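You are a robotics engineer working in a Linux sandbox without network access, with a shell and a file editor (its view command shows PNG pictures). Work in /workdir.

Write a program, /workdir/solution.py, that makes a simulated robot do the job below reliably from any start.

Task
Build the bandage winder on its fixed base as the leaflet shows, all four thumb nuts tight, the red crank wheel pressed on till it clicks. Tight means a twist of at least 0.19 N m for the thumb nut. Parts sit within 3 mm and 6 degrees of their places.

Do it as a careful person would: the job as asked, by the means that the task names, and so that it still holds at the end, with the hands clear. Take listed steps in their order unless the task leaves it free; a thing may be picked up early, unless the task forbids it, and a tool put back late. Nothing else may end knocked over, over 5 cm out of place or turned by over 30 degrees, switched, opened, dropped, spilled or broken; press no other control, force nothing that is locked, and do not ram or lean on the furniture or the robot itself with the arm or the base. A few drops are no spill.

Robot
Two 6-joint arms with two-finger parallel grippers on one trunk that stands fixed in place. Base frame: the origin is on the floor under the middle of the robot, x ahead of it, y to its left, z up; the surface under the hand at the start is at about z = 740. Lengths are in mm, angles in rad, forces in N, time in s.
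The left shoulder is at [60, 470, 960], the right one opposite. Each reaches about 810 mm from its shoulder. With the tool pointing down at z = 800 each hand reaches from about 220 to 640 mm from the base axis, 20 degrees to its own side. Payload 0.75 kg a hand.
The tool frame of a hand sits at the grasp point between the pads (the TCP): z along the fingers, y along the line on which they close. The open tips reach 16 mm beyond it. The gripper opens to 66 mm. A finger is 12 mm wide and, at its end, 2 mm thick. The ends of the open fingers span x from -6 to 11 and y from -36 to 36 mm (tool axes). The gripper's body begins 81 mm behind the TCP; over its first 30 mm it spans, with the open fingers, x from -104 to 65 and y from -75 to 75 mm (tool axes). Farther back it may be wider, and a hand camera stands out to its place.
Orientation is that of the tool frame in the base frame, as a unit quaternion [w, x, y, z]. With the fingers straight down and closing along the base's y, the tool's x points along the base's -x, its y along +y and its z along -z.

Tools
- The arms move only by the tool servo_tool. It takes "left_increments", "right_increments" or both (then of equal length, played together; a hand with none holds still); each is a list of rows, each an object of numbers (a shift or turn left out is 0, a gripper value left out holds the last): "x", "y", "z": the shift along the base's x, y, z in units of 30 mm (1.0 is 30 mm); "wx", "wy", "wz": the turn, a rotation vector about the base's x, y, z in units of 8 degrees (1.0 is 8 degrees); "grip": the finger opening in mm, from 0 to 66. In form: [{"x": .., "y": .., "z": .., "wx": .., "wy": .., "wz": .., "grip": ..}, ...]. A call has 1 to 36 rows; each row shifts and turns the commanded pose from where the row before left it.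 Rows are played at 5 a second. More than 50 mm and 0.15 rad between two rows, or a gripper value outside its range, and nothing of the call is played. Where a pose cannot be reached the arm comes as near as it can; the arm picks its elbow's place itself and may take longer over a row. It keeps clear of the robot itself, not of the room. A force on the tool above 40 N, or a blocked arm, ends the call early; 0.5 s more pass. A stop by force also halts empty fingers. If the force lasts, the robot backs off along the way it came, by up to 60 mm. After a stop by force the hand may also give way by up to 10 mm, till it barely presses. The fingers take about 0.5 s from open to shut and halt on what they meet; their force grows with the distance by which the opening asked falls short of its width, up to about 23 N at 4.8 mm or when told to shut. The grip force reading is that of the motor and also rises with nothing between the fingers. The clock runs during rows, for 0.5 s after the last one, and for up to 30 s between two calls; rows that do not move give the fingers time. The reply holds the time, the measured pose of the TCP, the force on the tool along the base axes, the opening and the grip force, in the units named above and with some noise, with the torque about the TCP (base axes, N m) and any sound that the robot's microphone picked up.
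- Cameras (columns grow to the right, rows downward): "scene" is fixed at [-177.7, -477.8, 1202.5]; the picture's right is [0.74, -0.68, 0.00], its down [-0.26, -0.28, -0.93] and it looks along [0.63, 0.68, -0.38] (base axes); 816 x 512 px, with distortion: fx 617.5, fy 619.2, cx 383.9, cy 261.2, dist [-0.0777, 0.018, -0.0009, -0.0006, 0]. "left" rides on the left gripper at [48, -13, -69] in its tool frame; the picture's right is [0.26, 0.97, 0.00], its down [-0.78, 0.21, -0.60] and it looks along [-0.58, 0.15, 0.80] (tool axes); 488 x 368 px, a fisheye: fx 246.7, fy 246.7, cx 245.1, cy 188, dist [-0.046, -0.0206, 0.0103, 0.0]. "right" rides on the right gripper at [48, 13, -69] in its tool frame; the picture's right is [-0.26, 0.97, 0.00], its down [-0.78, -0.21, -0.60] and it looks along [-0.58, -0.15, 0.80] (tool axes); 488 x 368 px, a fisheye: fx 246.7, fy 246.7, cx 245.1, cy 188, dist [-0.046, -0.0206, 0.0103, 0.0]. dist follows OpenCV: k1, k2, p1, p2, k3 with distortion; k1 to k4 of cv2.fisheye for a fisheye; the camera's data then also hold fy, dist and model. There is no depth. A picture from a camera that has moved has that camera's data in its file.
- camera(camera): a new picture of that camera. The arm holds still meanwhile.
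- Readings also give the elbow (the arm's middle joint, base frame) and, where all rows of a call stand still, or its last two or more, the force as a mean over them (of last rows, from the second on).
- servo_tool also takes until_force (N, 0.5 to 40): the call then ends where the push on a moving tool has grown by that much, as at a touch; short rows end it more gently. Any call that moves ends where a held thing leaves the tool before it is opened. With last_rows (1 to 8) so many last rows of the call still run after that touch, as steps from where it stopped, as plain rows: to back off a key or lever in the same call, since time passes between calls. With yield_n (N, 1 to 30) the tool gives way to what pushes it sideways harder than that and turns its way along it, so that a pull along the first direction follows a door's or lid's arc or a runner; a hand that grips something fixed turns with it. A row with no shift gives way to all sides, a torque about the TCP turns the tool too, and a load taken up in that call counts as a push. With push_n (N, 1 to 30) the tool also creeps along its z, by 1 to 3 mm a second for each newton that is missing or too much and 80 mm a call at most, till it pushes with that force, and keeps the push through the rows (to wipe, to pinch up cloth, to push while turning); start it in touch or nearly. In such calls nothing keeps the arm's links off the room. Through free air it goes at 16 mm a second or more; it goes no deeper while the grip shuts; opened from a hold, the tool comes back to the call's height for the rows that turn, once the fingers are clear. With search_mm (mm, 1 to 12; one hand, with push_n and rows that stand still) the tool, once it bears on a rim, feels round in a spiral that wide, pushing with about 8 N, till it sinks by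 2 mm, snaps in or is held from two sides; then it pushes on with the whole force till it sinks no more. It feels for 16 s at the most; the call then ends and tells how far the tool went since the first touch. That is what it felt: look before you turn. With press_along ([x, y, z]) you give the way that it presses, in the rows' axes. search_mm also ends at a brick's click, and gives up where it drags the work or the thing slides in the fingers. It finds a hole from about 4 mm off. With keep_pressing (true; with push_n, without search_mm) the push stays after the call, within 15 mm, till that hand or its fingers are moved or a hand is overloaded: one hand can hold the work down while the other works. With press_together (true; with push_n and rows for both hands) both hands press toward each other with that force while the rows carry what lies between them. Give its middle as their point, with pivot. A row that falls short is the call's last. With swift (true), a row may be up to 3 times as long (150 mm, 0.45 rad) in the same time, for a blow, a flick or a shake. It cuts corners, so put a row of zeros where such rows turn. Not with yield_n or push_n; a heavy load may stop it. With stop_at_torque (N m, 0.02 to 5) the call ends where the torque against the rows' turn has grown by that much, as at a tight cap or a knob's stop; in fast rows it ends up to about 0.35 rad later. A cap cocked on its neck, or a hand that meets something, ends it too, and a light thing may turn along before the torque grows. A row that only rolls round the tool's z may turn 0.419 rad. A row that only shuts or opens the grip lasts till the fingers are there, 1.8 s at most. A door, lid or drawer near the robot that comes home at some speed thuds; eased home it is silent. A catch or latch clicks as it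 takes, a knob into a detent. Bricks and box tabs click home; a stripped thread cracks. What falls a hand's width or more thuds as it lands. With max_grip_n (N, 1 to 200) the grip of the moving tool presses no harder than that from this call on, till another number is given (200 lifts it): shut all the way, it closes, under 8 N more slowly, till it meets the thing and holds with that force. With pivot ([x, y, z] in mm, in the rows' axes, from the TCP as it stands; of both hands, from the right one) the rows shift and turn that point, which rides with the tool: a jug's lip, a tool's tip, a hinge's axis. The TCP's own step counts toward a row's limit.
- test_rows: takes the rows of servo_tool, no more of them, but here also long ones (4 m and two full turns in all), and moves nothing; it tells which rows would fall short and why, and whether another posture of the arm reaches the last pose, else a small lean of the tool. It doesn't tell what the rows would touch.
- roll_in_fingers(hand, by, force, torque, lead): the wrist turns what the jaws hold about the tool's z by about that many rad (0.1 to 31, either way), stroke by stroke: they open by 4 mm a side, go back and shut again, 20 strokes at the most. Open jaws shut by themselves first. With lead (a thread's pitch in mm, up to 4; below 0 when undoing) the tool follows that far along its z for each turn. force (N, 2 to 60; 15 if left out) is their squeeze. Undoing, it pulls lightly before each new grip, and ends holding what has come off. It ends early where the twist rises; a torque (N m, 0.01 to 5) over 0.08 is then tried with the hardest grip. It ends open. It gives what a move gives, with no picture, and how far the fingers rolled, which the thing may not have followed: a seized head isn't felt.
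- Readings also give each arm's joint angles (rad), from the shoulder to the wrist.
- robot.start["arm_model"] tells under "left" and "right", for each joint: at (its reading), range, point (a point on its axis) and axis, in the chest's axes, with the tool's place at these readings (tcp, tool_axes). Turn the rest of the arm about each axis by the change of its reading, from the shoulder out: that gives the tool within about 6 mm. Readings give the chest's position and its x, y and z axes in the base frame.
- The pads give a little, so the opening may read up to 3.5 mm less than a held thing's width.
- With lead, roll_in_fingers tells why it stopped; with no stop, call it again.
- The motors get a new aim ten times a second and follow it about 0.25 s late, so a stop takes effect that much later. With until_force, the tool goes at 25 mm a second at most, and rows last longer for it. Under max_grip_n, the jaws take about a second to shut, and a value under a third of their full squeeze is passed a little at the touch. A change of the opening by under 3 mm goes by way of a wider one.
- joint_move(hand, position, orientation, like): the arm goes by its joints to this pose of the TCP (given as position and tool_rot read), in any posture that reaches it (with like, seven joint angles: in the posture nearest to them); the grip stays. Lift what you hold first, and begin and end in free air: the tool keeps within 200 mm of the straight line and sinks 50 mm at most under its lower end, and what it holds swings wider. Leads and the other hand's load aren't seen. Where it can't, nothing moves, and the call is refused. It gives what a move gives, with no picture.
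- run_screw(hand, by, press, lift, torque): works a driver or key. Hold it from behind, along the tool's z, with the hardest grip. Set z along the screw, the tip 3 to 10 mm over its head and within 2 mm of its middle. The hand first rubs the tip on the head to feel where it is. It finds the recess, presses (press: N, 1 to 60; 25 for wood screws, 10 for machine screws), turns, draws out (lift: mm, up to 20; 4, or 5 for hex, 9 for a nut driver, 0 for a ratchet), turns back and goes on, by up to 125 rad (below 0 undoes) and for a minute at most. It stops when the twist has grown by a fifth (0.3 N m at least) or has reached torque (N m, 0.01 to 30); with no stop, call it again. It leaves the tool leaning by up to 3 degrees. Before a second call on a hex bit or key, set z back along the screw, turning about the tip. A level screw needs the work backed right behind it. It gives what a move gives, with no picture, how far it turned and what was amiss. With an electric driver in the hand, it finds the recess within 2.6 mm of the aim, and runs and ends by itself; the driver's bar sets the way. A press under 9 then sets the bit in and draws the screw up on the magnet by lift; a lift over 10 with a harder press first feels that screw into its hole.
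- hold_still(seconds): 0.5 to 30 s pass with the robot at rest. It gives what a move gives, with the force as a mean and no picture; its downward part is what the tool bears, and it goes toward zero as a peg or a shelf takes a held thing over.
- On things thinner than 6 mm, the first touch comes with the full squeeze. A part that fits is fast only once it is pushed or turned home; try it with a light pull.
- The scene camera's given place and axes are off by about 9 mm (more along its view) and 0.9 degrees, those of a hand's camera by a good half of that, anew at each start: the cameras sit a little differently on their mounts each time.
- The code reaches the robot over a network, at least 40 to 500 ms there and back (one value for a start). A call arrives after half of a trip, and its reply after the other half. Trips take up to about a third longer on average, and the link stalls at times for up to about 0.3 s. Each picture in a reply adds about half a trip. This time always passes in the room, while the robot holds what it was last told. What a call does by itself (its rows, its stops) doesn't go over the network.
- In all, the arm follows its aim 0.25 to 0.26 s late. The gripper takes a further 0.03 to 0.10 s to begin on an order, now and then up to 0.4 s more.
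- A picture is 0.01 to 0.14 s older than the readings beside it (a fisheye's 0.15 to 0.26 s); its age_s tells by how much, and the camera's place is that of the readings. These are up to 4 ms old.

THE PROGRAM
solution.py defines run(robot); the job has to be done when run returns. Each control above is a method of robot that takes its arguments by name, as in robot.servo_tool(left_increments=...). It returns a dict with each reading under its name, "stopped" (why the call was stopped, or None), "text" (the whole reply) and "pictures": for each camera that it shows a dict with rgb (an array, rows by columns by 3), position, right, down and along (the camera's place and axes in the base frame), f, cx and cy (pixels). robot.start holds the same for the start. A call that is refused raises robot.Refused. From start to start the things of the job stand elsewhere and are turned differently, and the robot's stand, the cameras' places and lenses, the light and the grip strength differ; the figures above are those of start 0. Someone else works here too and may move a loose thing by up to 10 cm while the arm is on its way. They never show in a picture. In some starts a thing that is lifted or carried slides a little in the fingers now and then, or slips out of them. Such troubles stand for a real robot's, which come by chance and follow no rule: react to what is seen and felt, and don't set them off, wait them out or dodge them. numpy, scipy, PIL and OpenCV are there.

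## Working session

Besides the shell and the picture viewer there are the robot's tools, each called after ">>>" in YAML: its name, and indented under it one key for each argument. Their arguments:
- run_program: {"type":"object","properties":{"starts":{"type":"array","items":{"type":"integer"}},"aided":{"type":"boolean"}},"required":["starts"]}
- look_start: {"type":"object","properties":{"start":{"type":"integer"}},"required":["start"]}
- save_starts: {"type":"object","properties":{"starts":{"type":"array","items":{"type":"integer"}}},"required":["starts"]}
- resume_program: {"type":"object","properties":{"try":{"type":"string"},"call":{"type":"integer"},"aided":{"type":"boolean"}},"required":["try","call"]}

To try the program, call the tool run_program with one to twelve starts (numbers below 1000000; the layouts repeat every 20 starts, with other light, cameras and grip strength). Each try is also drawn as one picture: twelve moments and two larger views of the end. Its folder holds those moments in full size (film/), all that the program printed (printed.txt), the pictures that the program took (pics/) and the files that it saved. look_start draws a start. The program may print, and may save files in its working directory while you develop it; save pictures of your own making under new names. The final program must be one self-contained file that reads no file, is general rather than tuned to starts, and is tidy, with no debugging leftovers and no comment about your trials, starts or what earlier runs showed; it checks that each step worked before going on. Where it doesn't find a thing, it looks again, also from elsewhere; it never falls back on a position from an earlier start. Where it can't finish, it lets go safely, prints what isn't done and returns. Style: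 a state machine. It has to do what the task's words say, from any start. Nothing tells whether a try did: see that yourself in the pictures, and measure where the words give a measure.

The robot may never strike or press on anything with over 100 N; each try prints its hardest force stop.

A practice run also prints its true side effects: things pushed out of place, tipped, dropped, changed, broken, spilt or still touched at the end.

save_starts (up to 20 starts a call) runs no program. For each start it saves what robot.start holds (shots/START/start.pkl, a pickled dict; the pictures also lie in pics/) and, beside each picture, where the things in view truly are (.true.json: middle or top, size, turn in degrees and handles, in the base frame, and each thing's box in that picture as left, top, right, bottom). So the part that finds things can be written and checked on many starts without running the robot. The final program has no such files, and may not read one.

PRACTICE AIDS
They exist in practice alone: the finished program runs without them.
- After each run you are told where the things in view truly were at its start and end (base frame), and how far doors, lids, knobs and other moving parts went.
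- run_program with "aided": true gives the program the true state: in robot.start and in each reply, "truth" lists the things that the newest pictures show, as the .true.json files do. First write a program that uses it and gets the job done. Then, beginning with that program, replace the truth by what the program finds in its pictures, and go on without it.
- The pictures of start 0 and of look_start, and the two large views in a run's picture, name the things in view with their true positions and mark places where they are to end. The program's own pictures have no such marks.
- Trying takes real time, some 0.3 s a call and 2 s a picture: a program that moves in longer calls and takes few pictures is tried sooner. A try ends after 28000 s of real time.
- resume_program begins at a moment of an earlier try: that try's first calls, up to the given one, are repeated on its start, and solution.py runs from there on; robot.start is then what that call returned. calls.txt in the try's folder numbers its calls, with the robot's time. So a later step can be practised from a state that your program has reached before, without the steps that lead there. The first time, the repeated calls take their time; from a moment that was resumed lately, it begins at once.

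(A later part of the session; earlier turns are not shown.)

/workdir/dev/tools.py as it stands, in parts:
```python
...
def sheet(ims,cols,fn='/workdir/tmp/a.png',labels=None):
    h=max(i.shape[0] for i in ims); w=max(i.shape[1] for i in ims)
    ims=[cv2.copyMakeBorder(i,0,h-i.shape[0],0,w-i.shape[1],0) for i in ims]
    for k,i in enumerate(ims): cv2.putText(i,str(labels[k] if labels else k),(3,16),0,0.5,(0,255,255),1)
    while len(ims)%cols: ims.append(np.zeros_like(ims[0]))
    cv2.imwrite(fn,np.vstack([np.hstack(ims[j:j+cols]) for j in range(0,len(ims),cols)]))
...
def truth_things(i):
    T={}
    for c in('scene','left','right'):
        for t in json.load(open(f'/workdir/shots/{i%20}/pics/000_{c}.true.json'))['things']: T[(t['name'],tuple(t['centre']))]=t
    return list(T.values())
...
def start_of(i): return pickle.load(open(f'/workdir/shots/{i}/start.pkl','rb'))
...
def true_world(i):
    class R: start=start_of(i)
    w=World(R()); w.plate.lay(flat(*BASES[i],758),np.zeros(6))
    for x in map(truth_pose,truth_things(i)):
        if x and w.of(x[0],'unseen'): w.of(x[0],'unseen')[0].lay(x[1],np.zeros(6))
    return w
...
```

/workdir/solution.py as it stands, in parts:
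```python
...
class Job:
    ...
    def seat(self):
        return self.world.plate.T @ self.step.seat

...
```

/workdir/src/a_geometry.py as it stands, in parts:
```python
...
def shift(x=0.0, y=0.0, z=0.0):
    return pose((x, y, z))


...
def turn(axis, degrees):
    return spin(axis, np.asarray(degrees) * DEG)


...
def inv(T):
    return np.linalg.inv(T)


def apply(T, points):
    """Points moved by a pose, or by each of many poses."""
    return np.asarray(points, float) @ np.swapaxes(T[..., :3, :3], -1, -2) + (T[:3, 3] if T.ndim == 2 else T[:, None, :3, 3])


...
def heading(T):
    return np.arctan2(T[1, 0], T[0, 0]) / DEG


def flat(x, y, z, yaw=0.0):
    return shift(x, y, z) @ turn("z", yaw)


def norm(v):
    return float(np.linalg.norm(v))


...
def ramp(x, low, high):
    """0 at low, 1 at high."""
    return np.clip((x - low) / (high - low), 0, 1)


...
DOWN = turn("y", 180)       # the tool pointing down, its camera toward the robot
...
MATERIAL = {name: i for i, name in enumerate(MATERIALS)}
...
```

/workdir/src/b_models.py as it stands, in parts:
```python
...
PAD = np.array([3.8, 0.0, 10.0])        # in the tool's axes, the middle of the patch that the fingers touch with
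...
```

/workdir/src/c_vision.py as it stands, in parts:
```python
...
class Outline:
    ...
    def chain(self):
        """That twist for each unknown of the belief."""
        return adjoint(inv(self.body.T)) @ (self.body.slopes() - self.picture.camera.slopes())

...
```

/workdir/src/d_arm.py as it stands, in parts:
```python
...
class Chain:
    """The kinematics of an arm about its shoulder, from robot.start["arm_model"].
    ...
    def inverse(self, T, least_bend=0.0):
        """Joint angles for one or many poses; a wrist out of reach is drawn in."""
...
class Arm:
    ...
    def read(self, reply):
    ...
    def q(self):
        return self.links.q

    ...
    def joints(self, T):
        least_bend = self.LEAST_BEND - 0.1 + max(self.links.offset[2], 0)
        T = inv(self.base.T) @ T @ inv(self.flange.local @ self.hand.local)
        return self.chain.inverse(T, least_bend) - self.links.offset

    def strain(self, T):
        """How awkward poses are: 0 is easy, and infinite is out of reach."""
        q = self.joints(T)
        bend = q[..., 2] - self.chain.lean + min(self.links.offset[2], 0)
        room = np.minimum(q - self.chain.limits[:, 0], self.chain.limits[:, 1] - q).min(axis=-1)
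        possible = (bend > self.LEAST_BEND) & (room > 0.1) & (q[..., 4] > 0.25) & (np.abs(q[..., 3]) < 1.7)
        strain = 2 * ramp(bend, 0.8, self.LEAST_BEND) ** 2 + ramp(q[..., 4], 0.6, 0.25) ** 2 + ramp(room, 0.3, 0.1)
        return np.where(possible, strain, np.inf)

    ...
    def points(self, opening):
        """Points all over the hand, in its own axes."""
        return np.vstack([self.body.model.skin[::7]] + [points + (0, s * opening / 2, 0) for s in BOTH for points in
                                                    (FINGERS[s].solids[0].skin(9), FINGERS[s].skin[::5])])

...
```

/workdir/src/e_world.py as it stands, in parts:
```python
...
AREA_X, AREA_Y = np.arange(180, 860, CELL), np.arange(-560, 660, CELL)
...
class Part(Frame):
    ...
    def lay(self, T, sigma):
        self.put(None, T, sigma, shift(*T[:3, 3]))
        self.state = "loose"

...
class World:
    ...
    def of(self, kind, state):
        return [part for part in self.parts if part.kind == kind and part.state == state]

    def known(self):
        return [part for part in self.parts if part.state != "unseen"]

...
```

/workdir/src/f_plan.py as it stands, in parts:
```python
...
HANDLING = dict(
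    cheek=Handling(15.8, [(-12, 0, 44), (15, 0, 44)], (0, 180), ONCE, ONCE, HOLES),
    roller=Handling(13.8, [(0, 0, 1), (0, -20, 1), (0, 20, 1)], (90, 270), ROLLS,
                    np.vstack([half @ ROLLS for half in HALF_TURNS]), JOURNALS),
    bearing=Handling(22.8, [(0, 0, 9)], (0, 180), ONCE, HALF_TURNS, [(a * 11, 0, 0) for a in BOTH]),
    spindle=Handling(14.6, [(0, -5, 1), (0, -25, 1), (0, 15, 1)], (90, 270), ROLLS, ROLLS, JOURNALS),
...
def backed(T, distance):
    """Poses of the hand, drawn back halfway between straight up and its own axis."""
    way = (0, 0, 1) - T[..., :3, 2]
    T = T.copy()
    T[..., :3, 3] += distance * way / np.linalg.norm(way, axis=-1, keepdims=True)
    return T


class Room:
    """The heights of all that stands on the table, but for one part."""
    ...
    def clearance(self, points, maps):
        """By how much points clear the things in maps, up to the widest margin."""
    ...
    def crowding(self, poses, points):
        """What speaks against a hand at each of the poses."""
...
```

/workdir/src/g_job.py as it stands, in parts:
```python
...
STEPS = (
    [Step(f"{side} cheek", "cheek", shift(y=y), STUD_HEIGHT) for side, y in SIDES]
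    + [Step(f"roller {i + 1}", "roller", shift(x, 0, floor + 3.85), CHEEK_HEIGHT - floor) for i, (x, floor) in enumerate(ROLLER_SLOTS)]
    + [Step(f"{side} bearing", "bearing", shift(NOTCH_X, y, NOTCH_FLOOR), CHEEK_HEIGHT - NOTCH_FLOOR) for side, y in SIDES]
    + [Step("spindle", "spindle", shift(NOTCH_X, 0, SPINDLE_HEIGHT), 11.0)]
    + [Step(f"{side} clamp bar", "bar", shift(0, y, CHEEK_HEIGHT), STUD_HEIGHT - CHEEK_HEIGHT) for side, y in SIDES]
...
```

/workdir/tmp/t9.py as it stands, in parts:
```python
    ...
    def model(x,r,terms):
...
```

```bash
cd /workdir && cat > tmp/q2.py <<'EOF'
exec(open('/workdir/dev/tools.py').read())
for i in range(20):
    st=start_of(i); c=[Chain(st,s) for s in('left','right')]
    tr=[x for x in map(truth_pose,truth_things(i)) if x]
    d=[(k,T[:2,3].round().astype(int).tolist(),round(heading(T)),int(min(norm(T[:2,3]-x.shoulder[:2,3]) for x in c))) for k,T in tr]
    print(i,c[0].shoulder[:3,3].round(),c[1].shoulder[:3,3].round(),len(tr),[x for x in d if x[3]>630])
w=true_world(2); arm=w.right
for tilt in (34,41,48,55):
    T=flat(631,-32,751,37)@turn('y',-tilt)@DOWN@shift(*-PAD); print(tilt,T[:3,2],arm.joints(T),arm.strain(T),arm.chain.lean)
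EOF
OMP_NUM_THREADS=1 python tmp/q2.py
```

```text
0 [ 60. 470. 960.] [  60. -470.  960.] 15 [('nut', [527, -19], -83, 649)]
1 [ 60. 470. 960.] [  60. -470.  960.] 15 [('cheek', [523, -33], 161, 636), ('bearing', [733, 336], 6, 686)]
2 [ 60. 470. 960.] [  60. -470.  960.] 16 [('bearing', [667, 287], -85, 633), ('bar', [599, -129], 14, 637), ('nut', [631, -32], -146, 719)]
3 [ 60. 470. 960.] [  60. -470.  960.] 16 []
4 [ 60. 470. 960.] [  60. -470.  960.] 15 []
5 [ 60. 470. 960.] [  60. -470.  960.] 15 [('cheek', [519, 8], 178, 651), ('cheek', [661, -158], -175, 677)]
6 [ 60. 470. 960.] [  60. -470.  960.] 16 [('bar', [646, -51], -113, 720)]
7 [ 60. 470. 960.] [  60. -470.  960.] 15 [('bar', [589, -2], -175, 706), ('cheek', [597, -126], 0, 637), ('bearing', [654, 206], -33, 649), ('nut', [642, 146], -93, 666)]
8 [ 60. 470. 960.] [  60. -470.  960.] 16 [('bar', [687, 126], 93, 715), ('wheel', [662, 264], -123, 636)]
9 [ 60. 470. 960.] [  60. -470.  960.] 16 []
10 [ 60. 470. 960.] [  60. -470.  960.] 16 []
11 [ 60. 470. 960.] [  60. -470.  960.] 16 [('cheek', [570, -16], 173, 682)]
12 [ 60. 470. 960.] [  60. -470.  960.] 16 [('cheek', [606, -78], -167, 672), ('cheek', [623, -130], -1, 657), ('bearing', [687, 153], 84, 702)]
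13 [ 60. 470. 960.] [  60. -470.  960.] 15 [('nut', [628, 80], 144, 689)]
14 [ 60. 470. 960.] [  60. -470.  960.] 16 [('bar', [659, -92], 134, 708)]
15 [ 60. 470. 960.] [  60. -470.  960.] 16 [('bearing', [689, 289], -74, 654), ('cheek', [548, -65], -179, 634), ('bearing', [645, 120], 32, 681)]
16 [ 60. 470. 960.] [  60. -470.  960.] 16 [('bar', [577, 36], -108, 675), ('cheek', [642, -126], -15, 676), ('bearing', [614, 150], 158, 640)]
17 [ 60. 470. 960.] [  60. -470.  960.] 16 [('nut', [634, 172], 47, 646)]
18 [ 60. 470. 960.] [  60. -470.  960.] 16 [('nut', [577, 41], -57, 671)]
19 [ 60. 470. 960.] [  60. -470.  960.] 16 []
34 [ 0.45  0.34 -0.83] [-0.66  1.28  0.5   0.01  0.77 -0.01] inf 0.1958740677826663
41 [ 0.52  0.39 -0.75] [-0.66  1.21  0.7   0.01  0.52 -0.02] inf 0.1958740677826663
48 [ 0.59  0.45 -0.67] [-0.66  1.15  0.89  0.03  0.27 -0.04] inf 0.1958740677826663
55 [ 0.65  0.49 -0.57] [-0.66  1.13  1.01  0.19  0.05 -0.2 ] inf 0.1958740677826663
```

```bash
cd /workdir && python - <<'EOF'
def sub(fn,a,b,n=1):
    s=open(fn).read(); assert a in s,(fn,a); open(fn,'w').write(s.replace(a,b,n))
d='src/d_arm.py'
sub(d,'''(room > 0.1) & (q[..., 4] > 0.25)''','''(room > 0.04) & (q[..., 4] > 0.17)''')
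sub(d,'''ramp(q[..., 4], 0.6, 0.25) ** 2 + ramp(room, 0.3, 0.1)''','''2 * ramp(q[..., 4], 0.6, 0.17) ** 2 + 2 * ramp(room, 0.3, 0.04) ** 2''')
EOF
cat > tmp/q3.py <<'EOF'
exec(open('/workdir/dev/tools.py').read())
SP=dict(cheek=[(x,0,44) for x in(-64,-36,-12,15,64)],bar=[(x,0,9.5) for x in (-68,-35,0,35,68)],bearing=[(0,0,9)],nut=[(0,0,11)],wheel=[(0,0,11)])
YW=dict(cheek=(0,180),bar=(0,180),bearing=(0,180,90,270),nut=range(0,360,10),wheel=range(0,360,10))
for i in range(20):
    w=true_world(i)
    for p in w.known():
        if p.kind not in SP: continue
        d=min(norm(p.T[:2,3]-a.chain.shoulder[:2,3]) for a in w.arms)
        if d<600: continue
        room=Room(w,p); res={}
        for lean in (0,12,24):
          for mis in (0,20,40):
            if p.kind in('nut','wheel') and (mis or lean): continue
            spec=[(s,y,t,l,m) for s in SP[p.kind] for y in YW[p.kind] for t in (0,10,20,27,34,41,48,55,-10,-20,-30,-40,-50) for l in {lean,-lean} for m in {mis,-mis}]
            P=np.array([p.T@flat(*s,y+m)@turn('x',l)@turn('y',-t)@DOWN@shift(*-PAD) for s,y,t,l,m in spec]); best=(np.inf,)
            for arm in w.arms:
                c=np.max([arm.strain(T) for T in (P,shift(z=30)@P,backed(P,50))],axis=0); k=np.flatnonzero(np.isfinite(c))
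                if len(k):
                    pts=arm.points(HANDLING[p.kind].width+14); c[k]+=np.maximum(*[room.crowding(backed(P[k],b),pts) for b in(0,30)])
                    c+=np.array([(x[2]/40)**2 for x in spec]); j=c.argmin()
                    if c[j]<best[0]: best=(round(float(c[j]),1),arm.side[0],spec[j][0][0],spec[j][1],spec[j][2])
            res[lean,mis]=best
            if best[0]<3: break
          if res[lean,0][0]<3: break
        print(i,p.kind,p.T[:2,3].round(),round(d),res,flush=True)
EOF
OMP_NUM_THREADS=1 python tmp/q3.py
```

```text
0 cheek [579. 133.] 619 {(0, 0): (0.4, 'l', 64, 0, -10)}Traceback (most recent call last):
  File "/workdir/tmp/q3.py", line 24, in <module>
    if res[lean,0][0]<3: break
       ~~~^^^^^^^^
KeyError: (12, 0)
```

```bash
cd /workdir && sed -i 's/if res\[lean,0\]\[0\]<3: break/if res.get((lean,0),(0,))[0]<3: break/' tmp/q3.py && OMP_NUM_THREADS=1 python tmp/q3.py
```

```text
0 cheek [579. 133.] 619 {(0, 0): (0.4, 'l', 64, 0, -10)}
0 nut [527. -19.] 649 {(0, 0): (3.0, 'r', 0, 280, -20)}
0 nut [497.  29.] 621 {(0, 0): (1.0, 'l', 0, 300, 20)}
1 cheek [523. -33.] 637 {(0, 0): (0.9, 'l', 64, 180, 20)}
1 bearing [733. 336.] 686 {(0, 0): (2.3, 'l', 0, 0, 41)}
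2 bearing [667. 287.] 634 {(0, 0): (1.0, 'l', 0, 90, 27)}
2 bar [ 599. -129.] 638 {(0, 0): (0.2, 'r', -68, 180, -10)}
2 nut [631. -32.] 720 {(0, 0): (4.9, 'r', 0, 190, 48)}
2 nut [540. -63.] 629 {(0, 0): (0.6, 'r', 0, 160, -20)}
3 cheek [582. 126.] 625 {(0, 0): (0.4, 'l', -64, 180, -20)}
4 cheek [535. -59.] 628 {(0, 0): (0.7, 'r', -64, 0, 20)}
5 cheek [519.   8.] 651 {(0, 0): (1.3, 'l', 15, 180, 34)}
5 cheek [ 661. -158.] 677 {(0, 0): (0.4, 'r', 64, 0, -20)}
5 bearing [623. 250.] 604 {(0, 0): (1.0, 'l', 0, 90, -20)}
5 nut [497. -51.] 605 {(0, 0): (0.4, 'r', 0, 330, -20)}
6 bar [646. -51.] 721 {(0, 0): (1.9, 'r', 68, 0, -40)}
7 cheek [ 597. -126.] 638 {(0, 0): (0.4, 'r', -64, 180, -10)}
7 bearing [654. 206.] 650 {(0, 0): (1.5, 'l', 0, 0, 27)}
7 bar [589.  -2.] 706 {(0, 0): (2.7, 'r', 68, 0, -30)}
7 nut [642. 146.] 666 {(0, 0): (1.8, 'l', 0, 80, 34)}
8 cheek [ 604. -161.] 626 {(0, 0): (0.3, 'r', -64, 180, -10)}
8 bar [687. 126.] 715 {(0, 0): (inf,), (0, 20): (inf,), (0, 40): (3.4, 'l', 35, 0, -40), (12, 0): (inf,), (12, 20): (2.6, 'l', 68, 180, 41), (24, 0): (2.5, 'l', 68, 180, 20)}
8 wheel [662. 264.] 636 {(0, 0): (0.7, 'l', 0, 100, 27)}
10 cheek [552. -76.] 630 {(0, 0): (0.5, 'r', -64, 0, 20)}
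11 cheek [570. -16.] 683 {(0, 0): (1.5, 'l', 64, 180, 34)}
12 cheek [606. -78.] 672 {(0, 0): (1.4, 'r', 15, 0, -30)}
12 cheek [ 623. -130.] 658 {(0, 0): (0.8, 'r', -36, 180, -20)}
12 bearing [687. 153.] 703 {(0, 0): (inf,), (0, 20): (inf,), (0, 40): (inf,), (12, 0): (inf,), (12, 20): (inf,), (12, 40): (inf,), (24, 0): (inf,), (24, 20): (inf,), (24, 40): (inf,)}
12 bar [ 642. -308.] 604 {(0, 0): (0.2, 'r', -68, 0, 10)}
13 cheek [523. -47.] 627 {(0, 0): (0.2, 'r', -64, 0, 10)}
13 nut [628.  80.] 689 {(0, 0): (2.8, 'l', 0, 170, 41)}
14 cheek [472. -32.] 601 {(0, 0): (0.3, 'r', 15, 0, -10)}
14 bar [659. -92.] 708 {(0, 0): (inf,), (0, 20): (inf,), (0, 40): (inf,), (12, 0): (inf,), (12, 20): (inf,), (12, 40): (inf,), (24, 0): (inf,), (24, 20): (inf,), (24, 40): (inf,)}
14 bar [ 644. -262.] 620 {(0, 0): (inf,), (0, 20): (2.7, 'r', 68, 180, -40), (12, 0): (1.0, 'r', -68, 0, 0)}
15 cheek [548. -65.] 634 {(0, 0): (0.7, 'r', 15, 0, -20)}
15 bearing [689. 289.] 655 {(0, 0): (1.5, 'l', 0, 90, 34)}
15 bearing [645. 120.] 682 {(0, 0): (2.8, 'l', 0, 90, -40)}
15 bar [ 577. -146.] 610 {(0, 0): (0.3, 'r', -68, 0, 0)}
16 cheek [ 642. -126.] 676 {(0, 0): (1.1, 'r', -64, 180, -30)}
16 bearing [614. 150.] 640 {(0, 0): (1.0, 'l', 0, 180, 27)}
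16 bar [577.  36.] 675 {(0, 0): (inf,), (0, 20): (inf,), (0, 40): (2.0, 'l', -68, 0, 34), (12, 0): (inf,), (12, 20): (1.9, 'l', -68, 180, -30), (24, 0): (1.7, 'l', -68, 0, 27)}
17 cheek [487. -38.] 607 {(0, 0): (0.3, 'r', -64, 0, 10)}
17 nut [634. 172.] 647 {(0, 0): (1.2, 'l', 0, 310, 27)}
18 cheek [ 589. -134.] 627 {(0, 0): (0.4, 'r', 64, 0, -20)}
18 nut [577.  41.] 672 {(0, 0): (1.7, 'l', 0, 10, 34)}
18 nut [531. -53.] 629 {(0, 0): (1.2, 'r', 0, 50, -20)}
19 cheek [535. -67.] 623 {(0, 0): (0.2, 'r', -64, 0, 10)}
19 bearing [611. 192.] 617 {(0, 0): (0.5, 'l', 0, 270, -20)}
```

```bash
cd /workdir && cat >> dev/tools.py <<'EOF'
def topview(w,extra=(),sc=1.0):
    im=np.full((int(620*sc),int(1000*sc),3),235,np.uint8); px=lambda P: np.rint(np.c_[560-P[:,1],830-P[:,0]]*sc).astype(np.int32)
    col=dict(plate=(60,90,140),rack=(120,190,220),cheek=(200,100,30),roller=(190,230,240),bearing=(0,190,220),spindle=(130,130,130),bar=(80,150,200),nut=(0,0,0),wheel=(0,0,220))
    rr,cc=np.nonzero(w.strangers>0)
    for q in px(np.c_[AREA_X[cc],AREA_Y[rr]]): cv2.circle(im,tuple(map(int,q)),1,(200,160,200),-1)
    for p in w.known():
        for s in p.model.solids: cv2.fillConvexPoly(im,cv2.convexHull(px(apply(p.T,s.points))),(200,200,200) if p.kind=='plate' and s.material==MATERIAL['steel'] else col[p.kind])
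    for P in extra:
        for q in px(P): cv2.circle(im,tuple(map(int,q)),1,(0,160,0),-1)
    for s in(1,-1): cv2.circle(im,tuple(map(int,px(np.array([[60,s*470]]))[0])),int(600*sc),(160,160,160),1); cv2.circle(im,tuple(map(int,px(np.array([[60,s*470]]))[0])),int(700*sc),(160,160,160),1)
    return im
EOF
cat > tmp/q4.py <<'EOF'
exec(open('/workdir/dev/tools.py').read())
L=list(map(int,sys.argv[1:])); sheet([topview(true_world(i),sc=.7) for i in L],2,labels=L)
EOF
python tmp/q4.py 8 12 14 16
```

```text
(no output)
```

View /workdir/tmp/a.png

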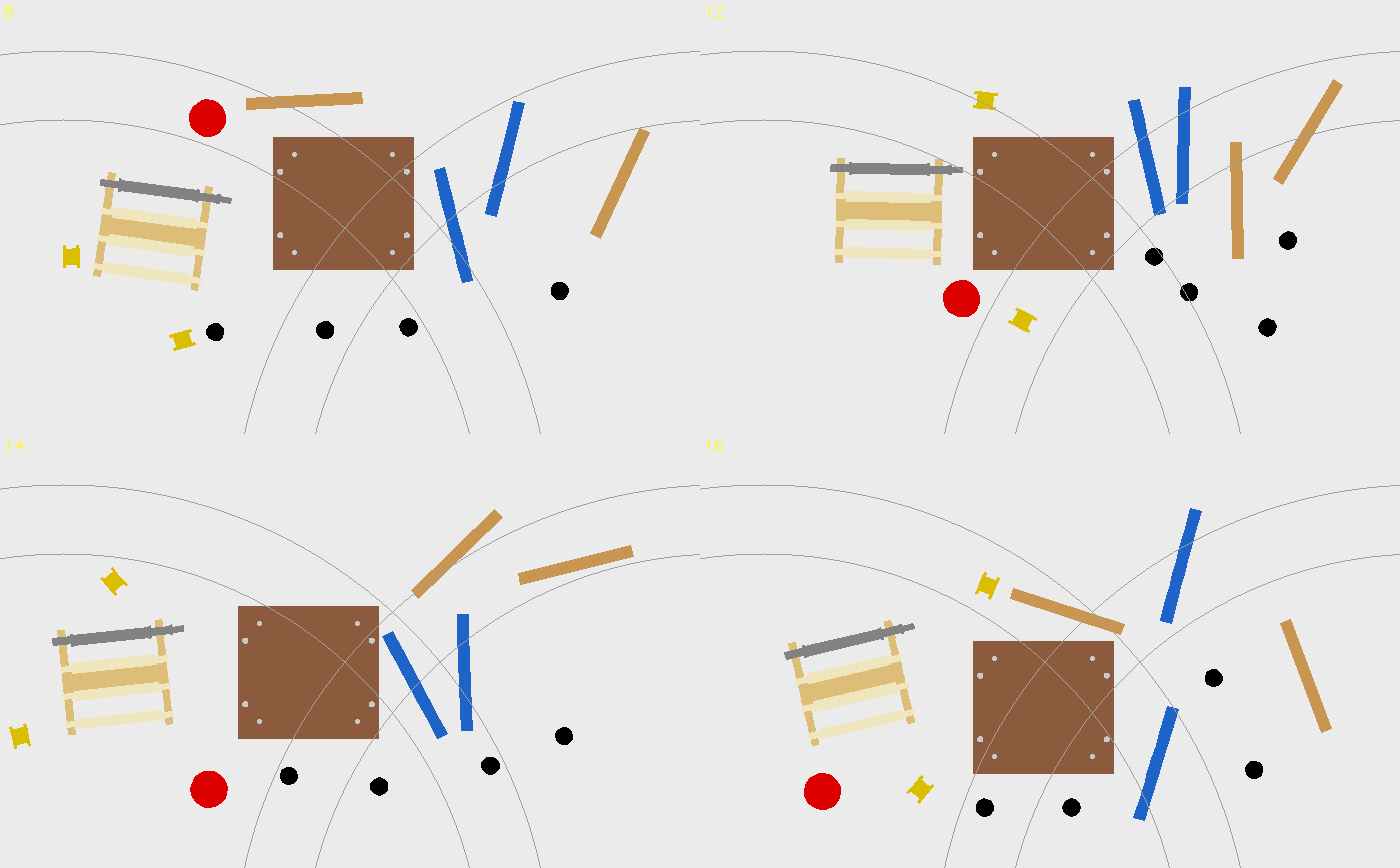

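```bash
cd /workdir && cat > tmp/q5.py <<'EOF'
exec(open('/workdir/dev/tools.py').read())
SP=dict(bar=[(x,0,9.5) for x in (-74,-50,0,50,74)],bearing=[(0,0,11)],nut=[(0,0,11)])
YW=dict(bar=(0,180),bearing=(0,180,90,270),nut=(0,90,180,270))
for i,kind,xy in ((12,'bearing',(687,153)),(14,'bar',(659,-92)),(8,'bar',(687,126)),(16,'bar',(577,36)),(16,'bearing',(614,150)),(13,'nut',(628,80)),(2,'nut',(631,-32)),(7,'bar',(589,-2)),(7,'nut',(642,146)),(18,'nut',(577,41)),(15,'bearing',(645,120)),(7,'bearing',(654,206)),(17,'nut',(634,172))):
  for early in (True,False):
    w=true_world(i); p=min(w.of(kind,'loose'),key=lambda p:norm(p.T[:2,3]-xy))
    if not early:
        for st in STEPS:
            if st.kind==kind: break
            if w.of(st.kind,'loose'): x=w.of(st.kind,'loose')[0]; x.lay(w.plate.T@st.seat,np.zeros(6)); x.state='mounted'
    room=Room(w,p); res={}
    for lean in (0,10,20,30):
          for mis in (0,10,20,30,45):
            spec=[(s,y,t,l,m) for s in SP[p.kind] for y in YW[p.kind] for t in range(-56,57,4) for l in {lean,-lean} for m in {mis,-mis}]
            P=np.array([p.T@flat(*s,y+m)@turn('x',l)@turn('y',-t)@DOWN@shift(*-PAD) for s,y,t,l,m in spec]); best=(np.inf,)
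            for arm in w.arms:
                c=np.max([arm.strain(T) for T in (P,shift(z=30)@P,backed(P,50))],axis=0); k=np.flatnonzero(np.isfinite(c))
                if len(k):
                    pts=arm.points(HANDLING[p.kind].width+14); c[k]+=np.maximum(*[room.crowding(backed(P[k],b),pts) for b in(0,30)])
                    j=c.argmin()
                    if c[j]<best[0]: best=(round(float(c[j]),1),arm.side[0],spec[j][0][0],spec[j][2])
            if best[0]<9: res[lean,mis]=best
    print(i,p.kind,'early' if early else 'late',' '.join(f'{k[0]}/{k[1]}:{v[0]}{v[1]}{v[3]}' for k,v in res.items()),flush=True)
EOF
OMP_NUM_THREADS=1 python tmp/q5.py
```

```text
12 bearing early 20/0:3.2l32 20/20:3.3l-36 30/0:2.9l32 30/10:2.6l28 30/20:3.4l-20 30/30:2.5l-24
12 bearing late 30/0:2.9l32 30/10:3.1l-24
14 bar early 30/20:3.2r32 30/30:2.7r32 30/45:3.2r-36
14 bar late 10/45:2.2r48 20/45:1.5r-36 30/10:3.2r-16 30/20:2.1r-24 30/30:1.6r-28 30/45:1.6r-24
8 bar early 0/30:2.1l44 0/45:1.9l40 10/20:1.9l-44 10/30:1.5l40 10/45:3.3l-24 20/10:1.8l-32 20/20:1.0l32 20/30:1.5l28 20/45:1.8l28 30/0:1.1l16 30/10:1.0l20 30/20:1.2l-20 30/30:1.4l-24 30/45:1.6l-20
8 bar late 0/30:2.1l44 0/45:1.9l40 10/20:1.9l-44 10/30:1.5l40 10/45:3.3l-24 20/10:1.8l-32 20/20:1.0l32 20/30:1.5l28 30/0:1.1l16 30/10:1.0l20 30/20:1.2l-20 30/30:1.4l-24 30/45:3.5l-8
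16 bar early 0/30:1.7l-44 0/45:1.1l36 10/10:2.7l36 10/20:1.2l32 10/30:1.0l-36 10/45:1.0l32 20/0:1.2l24 20/10:1.1l28 20/20:1.4l-44 20/30:1.0l20 20/45:0.9l20 30/0:0.9l24 30/10:0.6l20 30/20:1.0l8 30/30:0.9l0 30/45:0.7r-16
16 bar late 0/30:1.6l-44 0/45:1.4l32 10/0:2.3r-44 10/10:2.6l36 10/20:1.9l44 10/30:2.0l24 10/45:1.8l20 20/0:1.8l36 20/10:1.6l44 20/20:1.8r32 20/30:1.2l24 20/45:1.5l12 30/0:1.2l36 30/10:0.9l28 30/20:1.0l20 30/30:1.0l12 30/45:0.6r16
16 bearing early 0/0:0.5l28 0/10:0.4l28 0/20:0.4l-28 0/30:0.3l-32 0/45:0.5l36 10/0:0.4l28 10/10:0.3l28 10/20:0.3l-32 10/30:0.3l40 10/45:0.4l-28 20/0:0.3l28 20/10:0.3l-32 20/20:0.3l-24 20/30:0.4l-20 20/45:0.5l16 30/0:0.3l20 30/10:0.4l16 30/20:0.4l0 30/30:0.3l0 30/45:0.3l8
16 bearing late 0/0:0.8l28 0/10:0.7l24 0/20:0.7l24 0/30:0.4l-32 0/45:0.5l36 10/0:0.4l28 10/10:0.4l28 10/20:0.4l-32 10/30:0.4l44 10/45:0.7l32 20/0:0.3l28 20/10:0.3l-32 20/20:0.3l32 20/30:0.4l40 20/45:0.8l12 30/0:0.3l20 30/10:0.4l16 30/20:0.4l0 30/30:0.3l0 30/45:0.5l4
13 nut early 0/10:1.8l40 0/20:2.0l40 0/30:3.5l40 10/0:1.7l-36 10/10:1.7l40 10/20:2.6l44 10/30:3.8l32 20/0:1.9l40 20/10:1.8l36 20/20:2.1l-32 20/30:3.5l-24 30/10:3.3l32 30/20:2.4l28 30/30:1.9l-24 30/45:2.5l-16
13 nut late 10/10:3.1l36 20/10:3.2l40 30/10:3.3l32 30/30:4.4l-8 30/45:3.8l-12
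2 nut early 0/0:3.1r-44 0/10:3.5r-48 0/20:3.2r52 10/0:3.0r-44 10/10:2.8r-44 10/20:3.0r-44 20/10:3.3r-44 20/20:2.8r-40 20/30:3.0r-44 30/10:3.4r-40 30/20:3.1r-36 30/30:3.1r-32 30/45:3.5r-32
2 nut late 0/0:2.8r-44 0/10:2.8r-44 0/20:3.2r52 10/0:3.0r-44 10/10:2.8r-44 10/20:2.8r-44 10/30:3.3r-48 20/0:2.9r-44 20/10:3.1r44 20/20:2.8r-40 20/30:3.0r-44 30/10:3.4r-40 30/20:3.1r-36 30/30:3.1r-32 30/45:3.5r-32
7 bar early 0/0:1.6r-32 0/10:1.8r-24 0/20:2.2r-20 0/30:1.8r-20 0/45:2.6l24 10/0:2.9l-28 10/10:2.4r32 10/20:2.1r32 10/30:1.5l-36 10/45:2.2l36 20/10:2.7r36 20/20:2.7r40 20/30:1.7l44 20/45:1.6l32 30/10:2.7r32 30/20:2.7r36 30/45:2.7l32
7 bar late 0/10:1.0r40 0/20:0.6r32 0/30:0.5r32 0/45:0.6r32 10/0:0.9r-36 10/10:0.5r28 10/20:0.5r-28 10/30:0.5r28 10/45:0.5r-32 20/0:0.5r24 20/10:0.5r24 20/20:0.6r24 20/30:0.5r28 20/45:0.5r-36 30/0:0.5r16 30/10:0.5r12 30/20:0.5r8 30/30:0.6r-28 30/45:0.5r4
7 nut early 0/0:1.5l32 0/10:1.0l32 0/20:1.2l32 0/45:1.2l36 10/0:1.0l28 10/10:0.9l28 10/20:1.0l32 10/30:1.6l-28 10/45:1.7l-24 20/0:1.1l28 20/10:1.2l24 20/20:1.4l24 20/30:1.8l-28 20/45:3.7l-16 30/0:3.9l-4 30/10:2.6l-4 30/20:1.4l-12 30/30:2.6l20 30/45:2.6l8
7 nut late 0/0:2.9l28 0/10:2.0l28 10/0:1.4l28 10/10:1.4l28 10/20:4.2l24 20/0:1.1l28 20/10:1.7l20 20/20:2.3l16 20/30:3.9l-12 30/10:1.5l16 30/20:2.3l8
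18 nut early 0/0:1.7l32 0/10:1.1l32 0/20:1.3l36 10/0:1.9l28 10/10:0.9l36 10/20:0.9l36 10/30:0.8l32 20/0:2.4l40 20/10:1.4l40 20/20:1.1l32 20/30:1.0l32 20/45:1.1l-24 30/0:2.3l4 30/10:1.8l-4 30/20:1.3l-12 30/30:1.5l28 30/45:1.3l24
18 nut late 0/0:2.8l28 0/10:2.4l28 10/10:1.8l32 10/20:2.2l28 10/30:2.5l-32 20/20:1.6l32 20/30:1.6l28 20/45:3.3l-16 30/30:1.7l28 30/45:1.8l20
15 bearing early 0/0:1.7l-40 0/20:2.2l32 0/30:1.1l36 0/45:1.1l40 10/0:2.9l44 10/10:2.2l40 10/20:1.4l36 10/30:1.2l36 10/45:1.3l32 20/0:3.4l-32 20/10:1.9l-32 20/20:2.1l-24 20/30:1.6l32 20/45:1.2l32 30/10:2.8l-8 30/20:2.5l16 30/30:1.6l24 30/45:1.6l28
15 bearing late 0/0:3.2l-32 0/20:3.8l28 0/30:1.1l36 0/45:1.4l36 10/10:3.1l-28 10/20:1.9l32 10/30:1.5l36 10/45:1.3l32 20/0:4.9l24 20/10:3.0l-40 20/20:2.6l24 20/30:1.6l28 20/45:1.2l32 30/20:2.5l16 30/30:1.6l24 30/45:1.6l28
7 bearing early 0/0:0.9l32 0/10:0.4l-32 0/20:0.5l36 0/30:1.0l36 0/45:1.1l40 10/0:0.5l-32 10/10:0.5l32 10/20:0.5l28 10/30:0.5l-32 10/45:1.0l40 20/0:0.6l40 20/10:0.5l-32 20/20:0.4l28 20/30:0.5l24 20/45:0.5l-28 30/0:0.6l-8 30/10:0.4l8 30/20:0.4l20 30/30:0.6l28 30/45:0.8l-12
7 bearing late 0/0:1.4l24 0/10:1.0l28 0/20:0.9l40 0/30:1.0l36 0/45:4.3l-20 10/0:0.9l-32 10/10:0.7l-32 10/20:0.9l28 10/30:1.1l-20 10/45:1.0l40 20/0:0.5l-40 20/10:0.5l32 20/20:0.5l28 20/30:0.8l24 20/45:0.9l-20 30/0:0.6l-8 30/10:0.4l8 30/20:0.4l20 30/30:0.6l28 30/45:0.8l-16
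17 nut early 0/0:1.4l24 0/30:1.0l28 0/45:1.3l28 10/0:1.0l24 10/10:1.0l28 10/20:1.2l-24 10/30:0.9l28 10/45:0.6l24 20/0:2.2l0 20/10:1.2l12 20/20:0.9l32 20/30:0.8l-12 20/45:0.6l-16 30/0:0.9l4 30/10:1.0l0 30/20:0.8l0 30/30:0.7l-8 30/45:2.3l-8
17 nut late 0/45:3.6l20 10/30:4.9l-12 20/10:2.3l24 20/20:1.8l8 20/30:1.0l16 20/45:2.7l-8 30/0:1.5l-12 30/10:1.2l4 30/20:1.2l0 30/30:1.9l0 30/45:2.8l-8
```

```bash
cd /workdir && cat > tmp/q6.py <<'EOF'
exec(open('/workdir/dev/tools.py').read())
w=true_world(8)
for st in STEPS[:6]:
    x=w.of(st.kind,'loose')[0]; x.lay(w.plate.T@st.seat,np.zeros(6)); x.state='mounted'
p=w.of('bearing','loose')[0]; room=Room(w,p); seat=w.plate.T@STEPS[6].seat
for arm in w.arms:
  for spot in ((0,0,9),(-8,0,13)):
    for yaw,sg in ((0,1),(180,-1)):
      for t in (38,42,46,50,54):
        T=seat@flat(*spot,yaw)@turn('y',-t*sg)@DOWN@shift(*-PAD); Tw=inv(arm.base.T)@T; d=norm(Tw[:3,3]-arm.chain.hand*Tw[:3,2])
        q=arm.chain.inverse(Tw); pts=arm.points(31); P=apply(T,pts); c=room.clearance(P,room.tops); b=pts[:,2]<-20
        print(arm.side,spot,t*sg,round(d),q.round(2),'clear body',c[b].min().round(1),pts[b][c[b].argmin()].round(),'tips',c[~b].min().round(1))
EOF
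OMP_NUM_THREADS=1 python tmp/q6.py; grep -h unseen runs/00[78]*/notes.txt | head -20
```

```text
left (0, 0, 9) 38 611 [ 0.88  1.36  0.2  -0.54  1.18  0.98] clear body 4.0 [ 65.  -6. -80.] tips 4.6
left (0, 0, 9) 42 604 [ 0.89  1.3   0.35 -0.63  1.08  1.08] clear body 4.0 [ 61.  -6. -85.] tips 4.0
left (0, 0, 9) 46 597 [ 0.91  1.22  0.53 -0.75  0.97  1.21] clear body 4.0 [ 52.  -6. -85.] tips 4.0
left (0, 0, 9) 50 592 [ 0.92  1.19  0.63 -0.88  0.91  1.33] clear body 0.2 [ 65.  -6. -80.] tips 4.0
left (0, 0, 9) 54 587 [ 0.93  1.18  0.7  -1.    0.88  1.45] clear body -7.4 [ 65.  -6. -80.] tips 4.0
left (0, 0, 9) -38 608 [ 0.88  1.37  0.2  -0.54  1.18 -2.15] clear body 6.8 [-14. -19. -22.] tips 4.0
left (0, 0, 9) -42 601 [ 0.9   1.25  0.46 -0.66  1.03 -2.01] clear body 4.4 [-14. -19. -22.] tips 2.5
left (0, 0, 9) -46 594 [ 0.91  1.21  0.59 -0.77  0.95 -1.89] clear body 2.0 [-14. -19. -22.] tips 0.3
left (0, 0, 9) -50 589 [ 0.93  1.18  0.67 -0.9   0.9  -1.77] clear body -0.5 [-14. -19. -22.] tips -2.0
left (0, 0, 9) -54 584 [ 0.94  1.17  0.73 -1.02  0.87 -1.65] clear body -3.1 [-14. -19. -22.] tips -4.3
left (-8, 0, 13) 38 606 [ 0.89  1.35  0.2  -0.54  1.19  0.99] clear body 5.4 [ 65.  -6. -80.] tips 4.0
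left (-8, 0, 13) 42 599 [ 0.9   1.22  0.49 -0.66  1.03  1.13] clear body 4.0 [ 65.  -6. -80.] tips 4.0
left (-8, 0, 13) 46 593 [ 0.92  1.17  0.62 -0.78  0.95  1.25] clear body 4.0 [ 52.  -6. -85.] tips 4.0
left (-8, 0, 13) 50 587 [ 0.93  1.15  0.7  -0.9   0.9   1.37] clear body 4.0 [ 47.  -6. -85.] tips 2.3
left (-8, 0, 13) 54 582 [ 0.94  1.14  0.76 -1.02  0.87  1.49] clear body -3.4 [ 65.  -6. -80.] tips 0.5
left (-8, 0, 13) -38 603 [ 0.89  1.25  0.41 -0.57  1.1  -2.08] clear body 8.0 [-14. -19. -22.] tips 2.0
left (-8, 0, 13) -42 596 [ 0.91  1.19  0.56 -0.68  1.   -1.97] clear body 8.0 [-14. -19. -22.] tips 2.0
left (-8, 0, 13) -46 589 [ 0.92  1.16  0.66 -0.79  0.93 -1.86] clear body 6.0 [-14. -19. -22.] tips 2.0
left (-8, 0, 13) -50 584 [ 0.94  1.14  0.74 -0.92  0.89 -1.74] clear body 3.5 [-14. -19. -22.] tips 0.6
left (-8, 0, 13) -54 579 [ 0.95  1.14  0.79 -1.04  0.87 -1.62] clear body 1.9 [-13. -22. -22.] tips -1.4
right (0, 0, 9) 38 611 [-0.88  1.36  0.2   0.54  1.18 -0.98] clear body 8.0 [ 61.   6. -71.] tips 4.6
right (0, 0, 9) 42 604 [-0.89  1.3   0.35  0.63  1.08 -1.08] clear body 7.5 [ 17.  33. -22.] tips 4.0
right (0, 0, 9) 46 597 [-0.91  1.22  0.53  0.75  0.97 -1.21] clear body 1.6 [ 65.   6. -71.] tips 4.0
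right (0, 0, 9) 50 592 [-0.92  1.19  0.63  0.88  0.91 -1.33] clear body -5.5 [ 65.   6. -71.] tips 4.0
right (0, 0, 9) 54 587 [-0.93  1.18  0.7   1.    0.88 -1.45] clear body -12.6 [ 65.   6. -71.] tips 4.0
right (0, 0, 9) -38 608 [-0.88  1.37  0.2   0.54  1.18  2.15] clear body 6.8 [-14. -19. -22.] tips 4.0
right (0, 0, 9) -42 601 [-0.9   1.25  0.46  0.66  1.03  2.01] clear body 4.4 [-14. -19. -22.] tips 2.5
right (0, 0, 9) -46 594 [-0.91  1.21  0.59  0.77  0.95  1.89] clear body 2.0 [-14. -19. -22.] tips 0.3
right (0, 0, 9) -50 589 [-0.93  1.18  0.67  0.9   0.9   1.77] clear body -0.5 [-14. -19. -22.] tips -2.0
right (0, 0, 9) -54 584 [-0.94  1.17  0.73  1.02  0.87  1.65] clear body -3.1 [-14. -19. -22.] tips -4.3
right (-8, 0, 13) 38 606 [-0.89  1.35  0.2   0.54  1.19 -0.99] clear body 4.0 [ 61.   6. -71.] tips 4.0
right (-8, 0, 13) 42 599 [-0.9   1.22  0.49  0.66  1.03 -1.13] clear body 4.0 [ 61.   6. -71.] tips 4.0
right (-8, 0, 13) 46 593 [-0.92  1.17  0.62  0.78  0.95 -1.25] clear body 4.0 [ 61.   6. -71.] tips 4.0
right (-8, 0, 13) 50 587 [-0.93  1.15  0.7   0.9   0.9  -1.37] clear body -1.5 [ 65.   6. -71.] tips 2.3
right (-8, 0, 13) 54 582 [-0.94  1.14  0.76  1.02  0.87 -1.49] clear body -8.6 [ 65.   6. -71.] tips 0.5
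right (-8, 0, 13) -38 603 [-0.89  1.25  0.4   0.57  1.1   2.08] clear body 8.0 [-14. -19. -22.] tips 2.0
right (-8, 0, 13) -42 596 [-0.91  1.19  0.56  0.68  1.    1.97] clear body 8.0 [-14. -19. -22.] tips 2.0
right (-8, 0, 13) -46 589 [-0.92  1.16  0.66  0.79  0.93  1.86] clear body 6.0 [-14. -19. -22.] tips 2.0
right (-8, 0, 13) -50 584 [-0.94  1.14  0.74  0.92  0.89  1.74] clear body 3.5 [-14. -19. -22.] tips 0.6
right (-8, 0, 13) -54 579 [-0.95  1.14  0.79  1.04  0.87  1.62] clear body 1.9 [-13. -22. -22.] tips -1.4
[20] unseen ['rack', 'roller', 'roller', 'bearing', 'spindle', 'wheel']
[57] seen unseen [ 7.56 11.64  0.    0.    0.    5.36]
[59] seen unseen [ 121.64  -91.82    0.     -0.     -0.   -123.2 ]
[20] unseen []
[20] unseen ['rack', 'roller', 'spindle']
[20] unseen []
```

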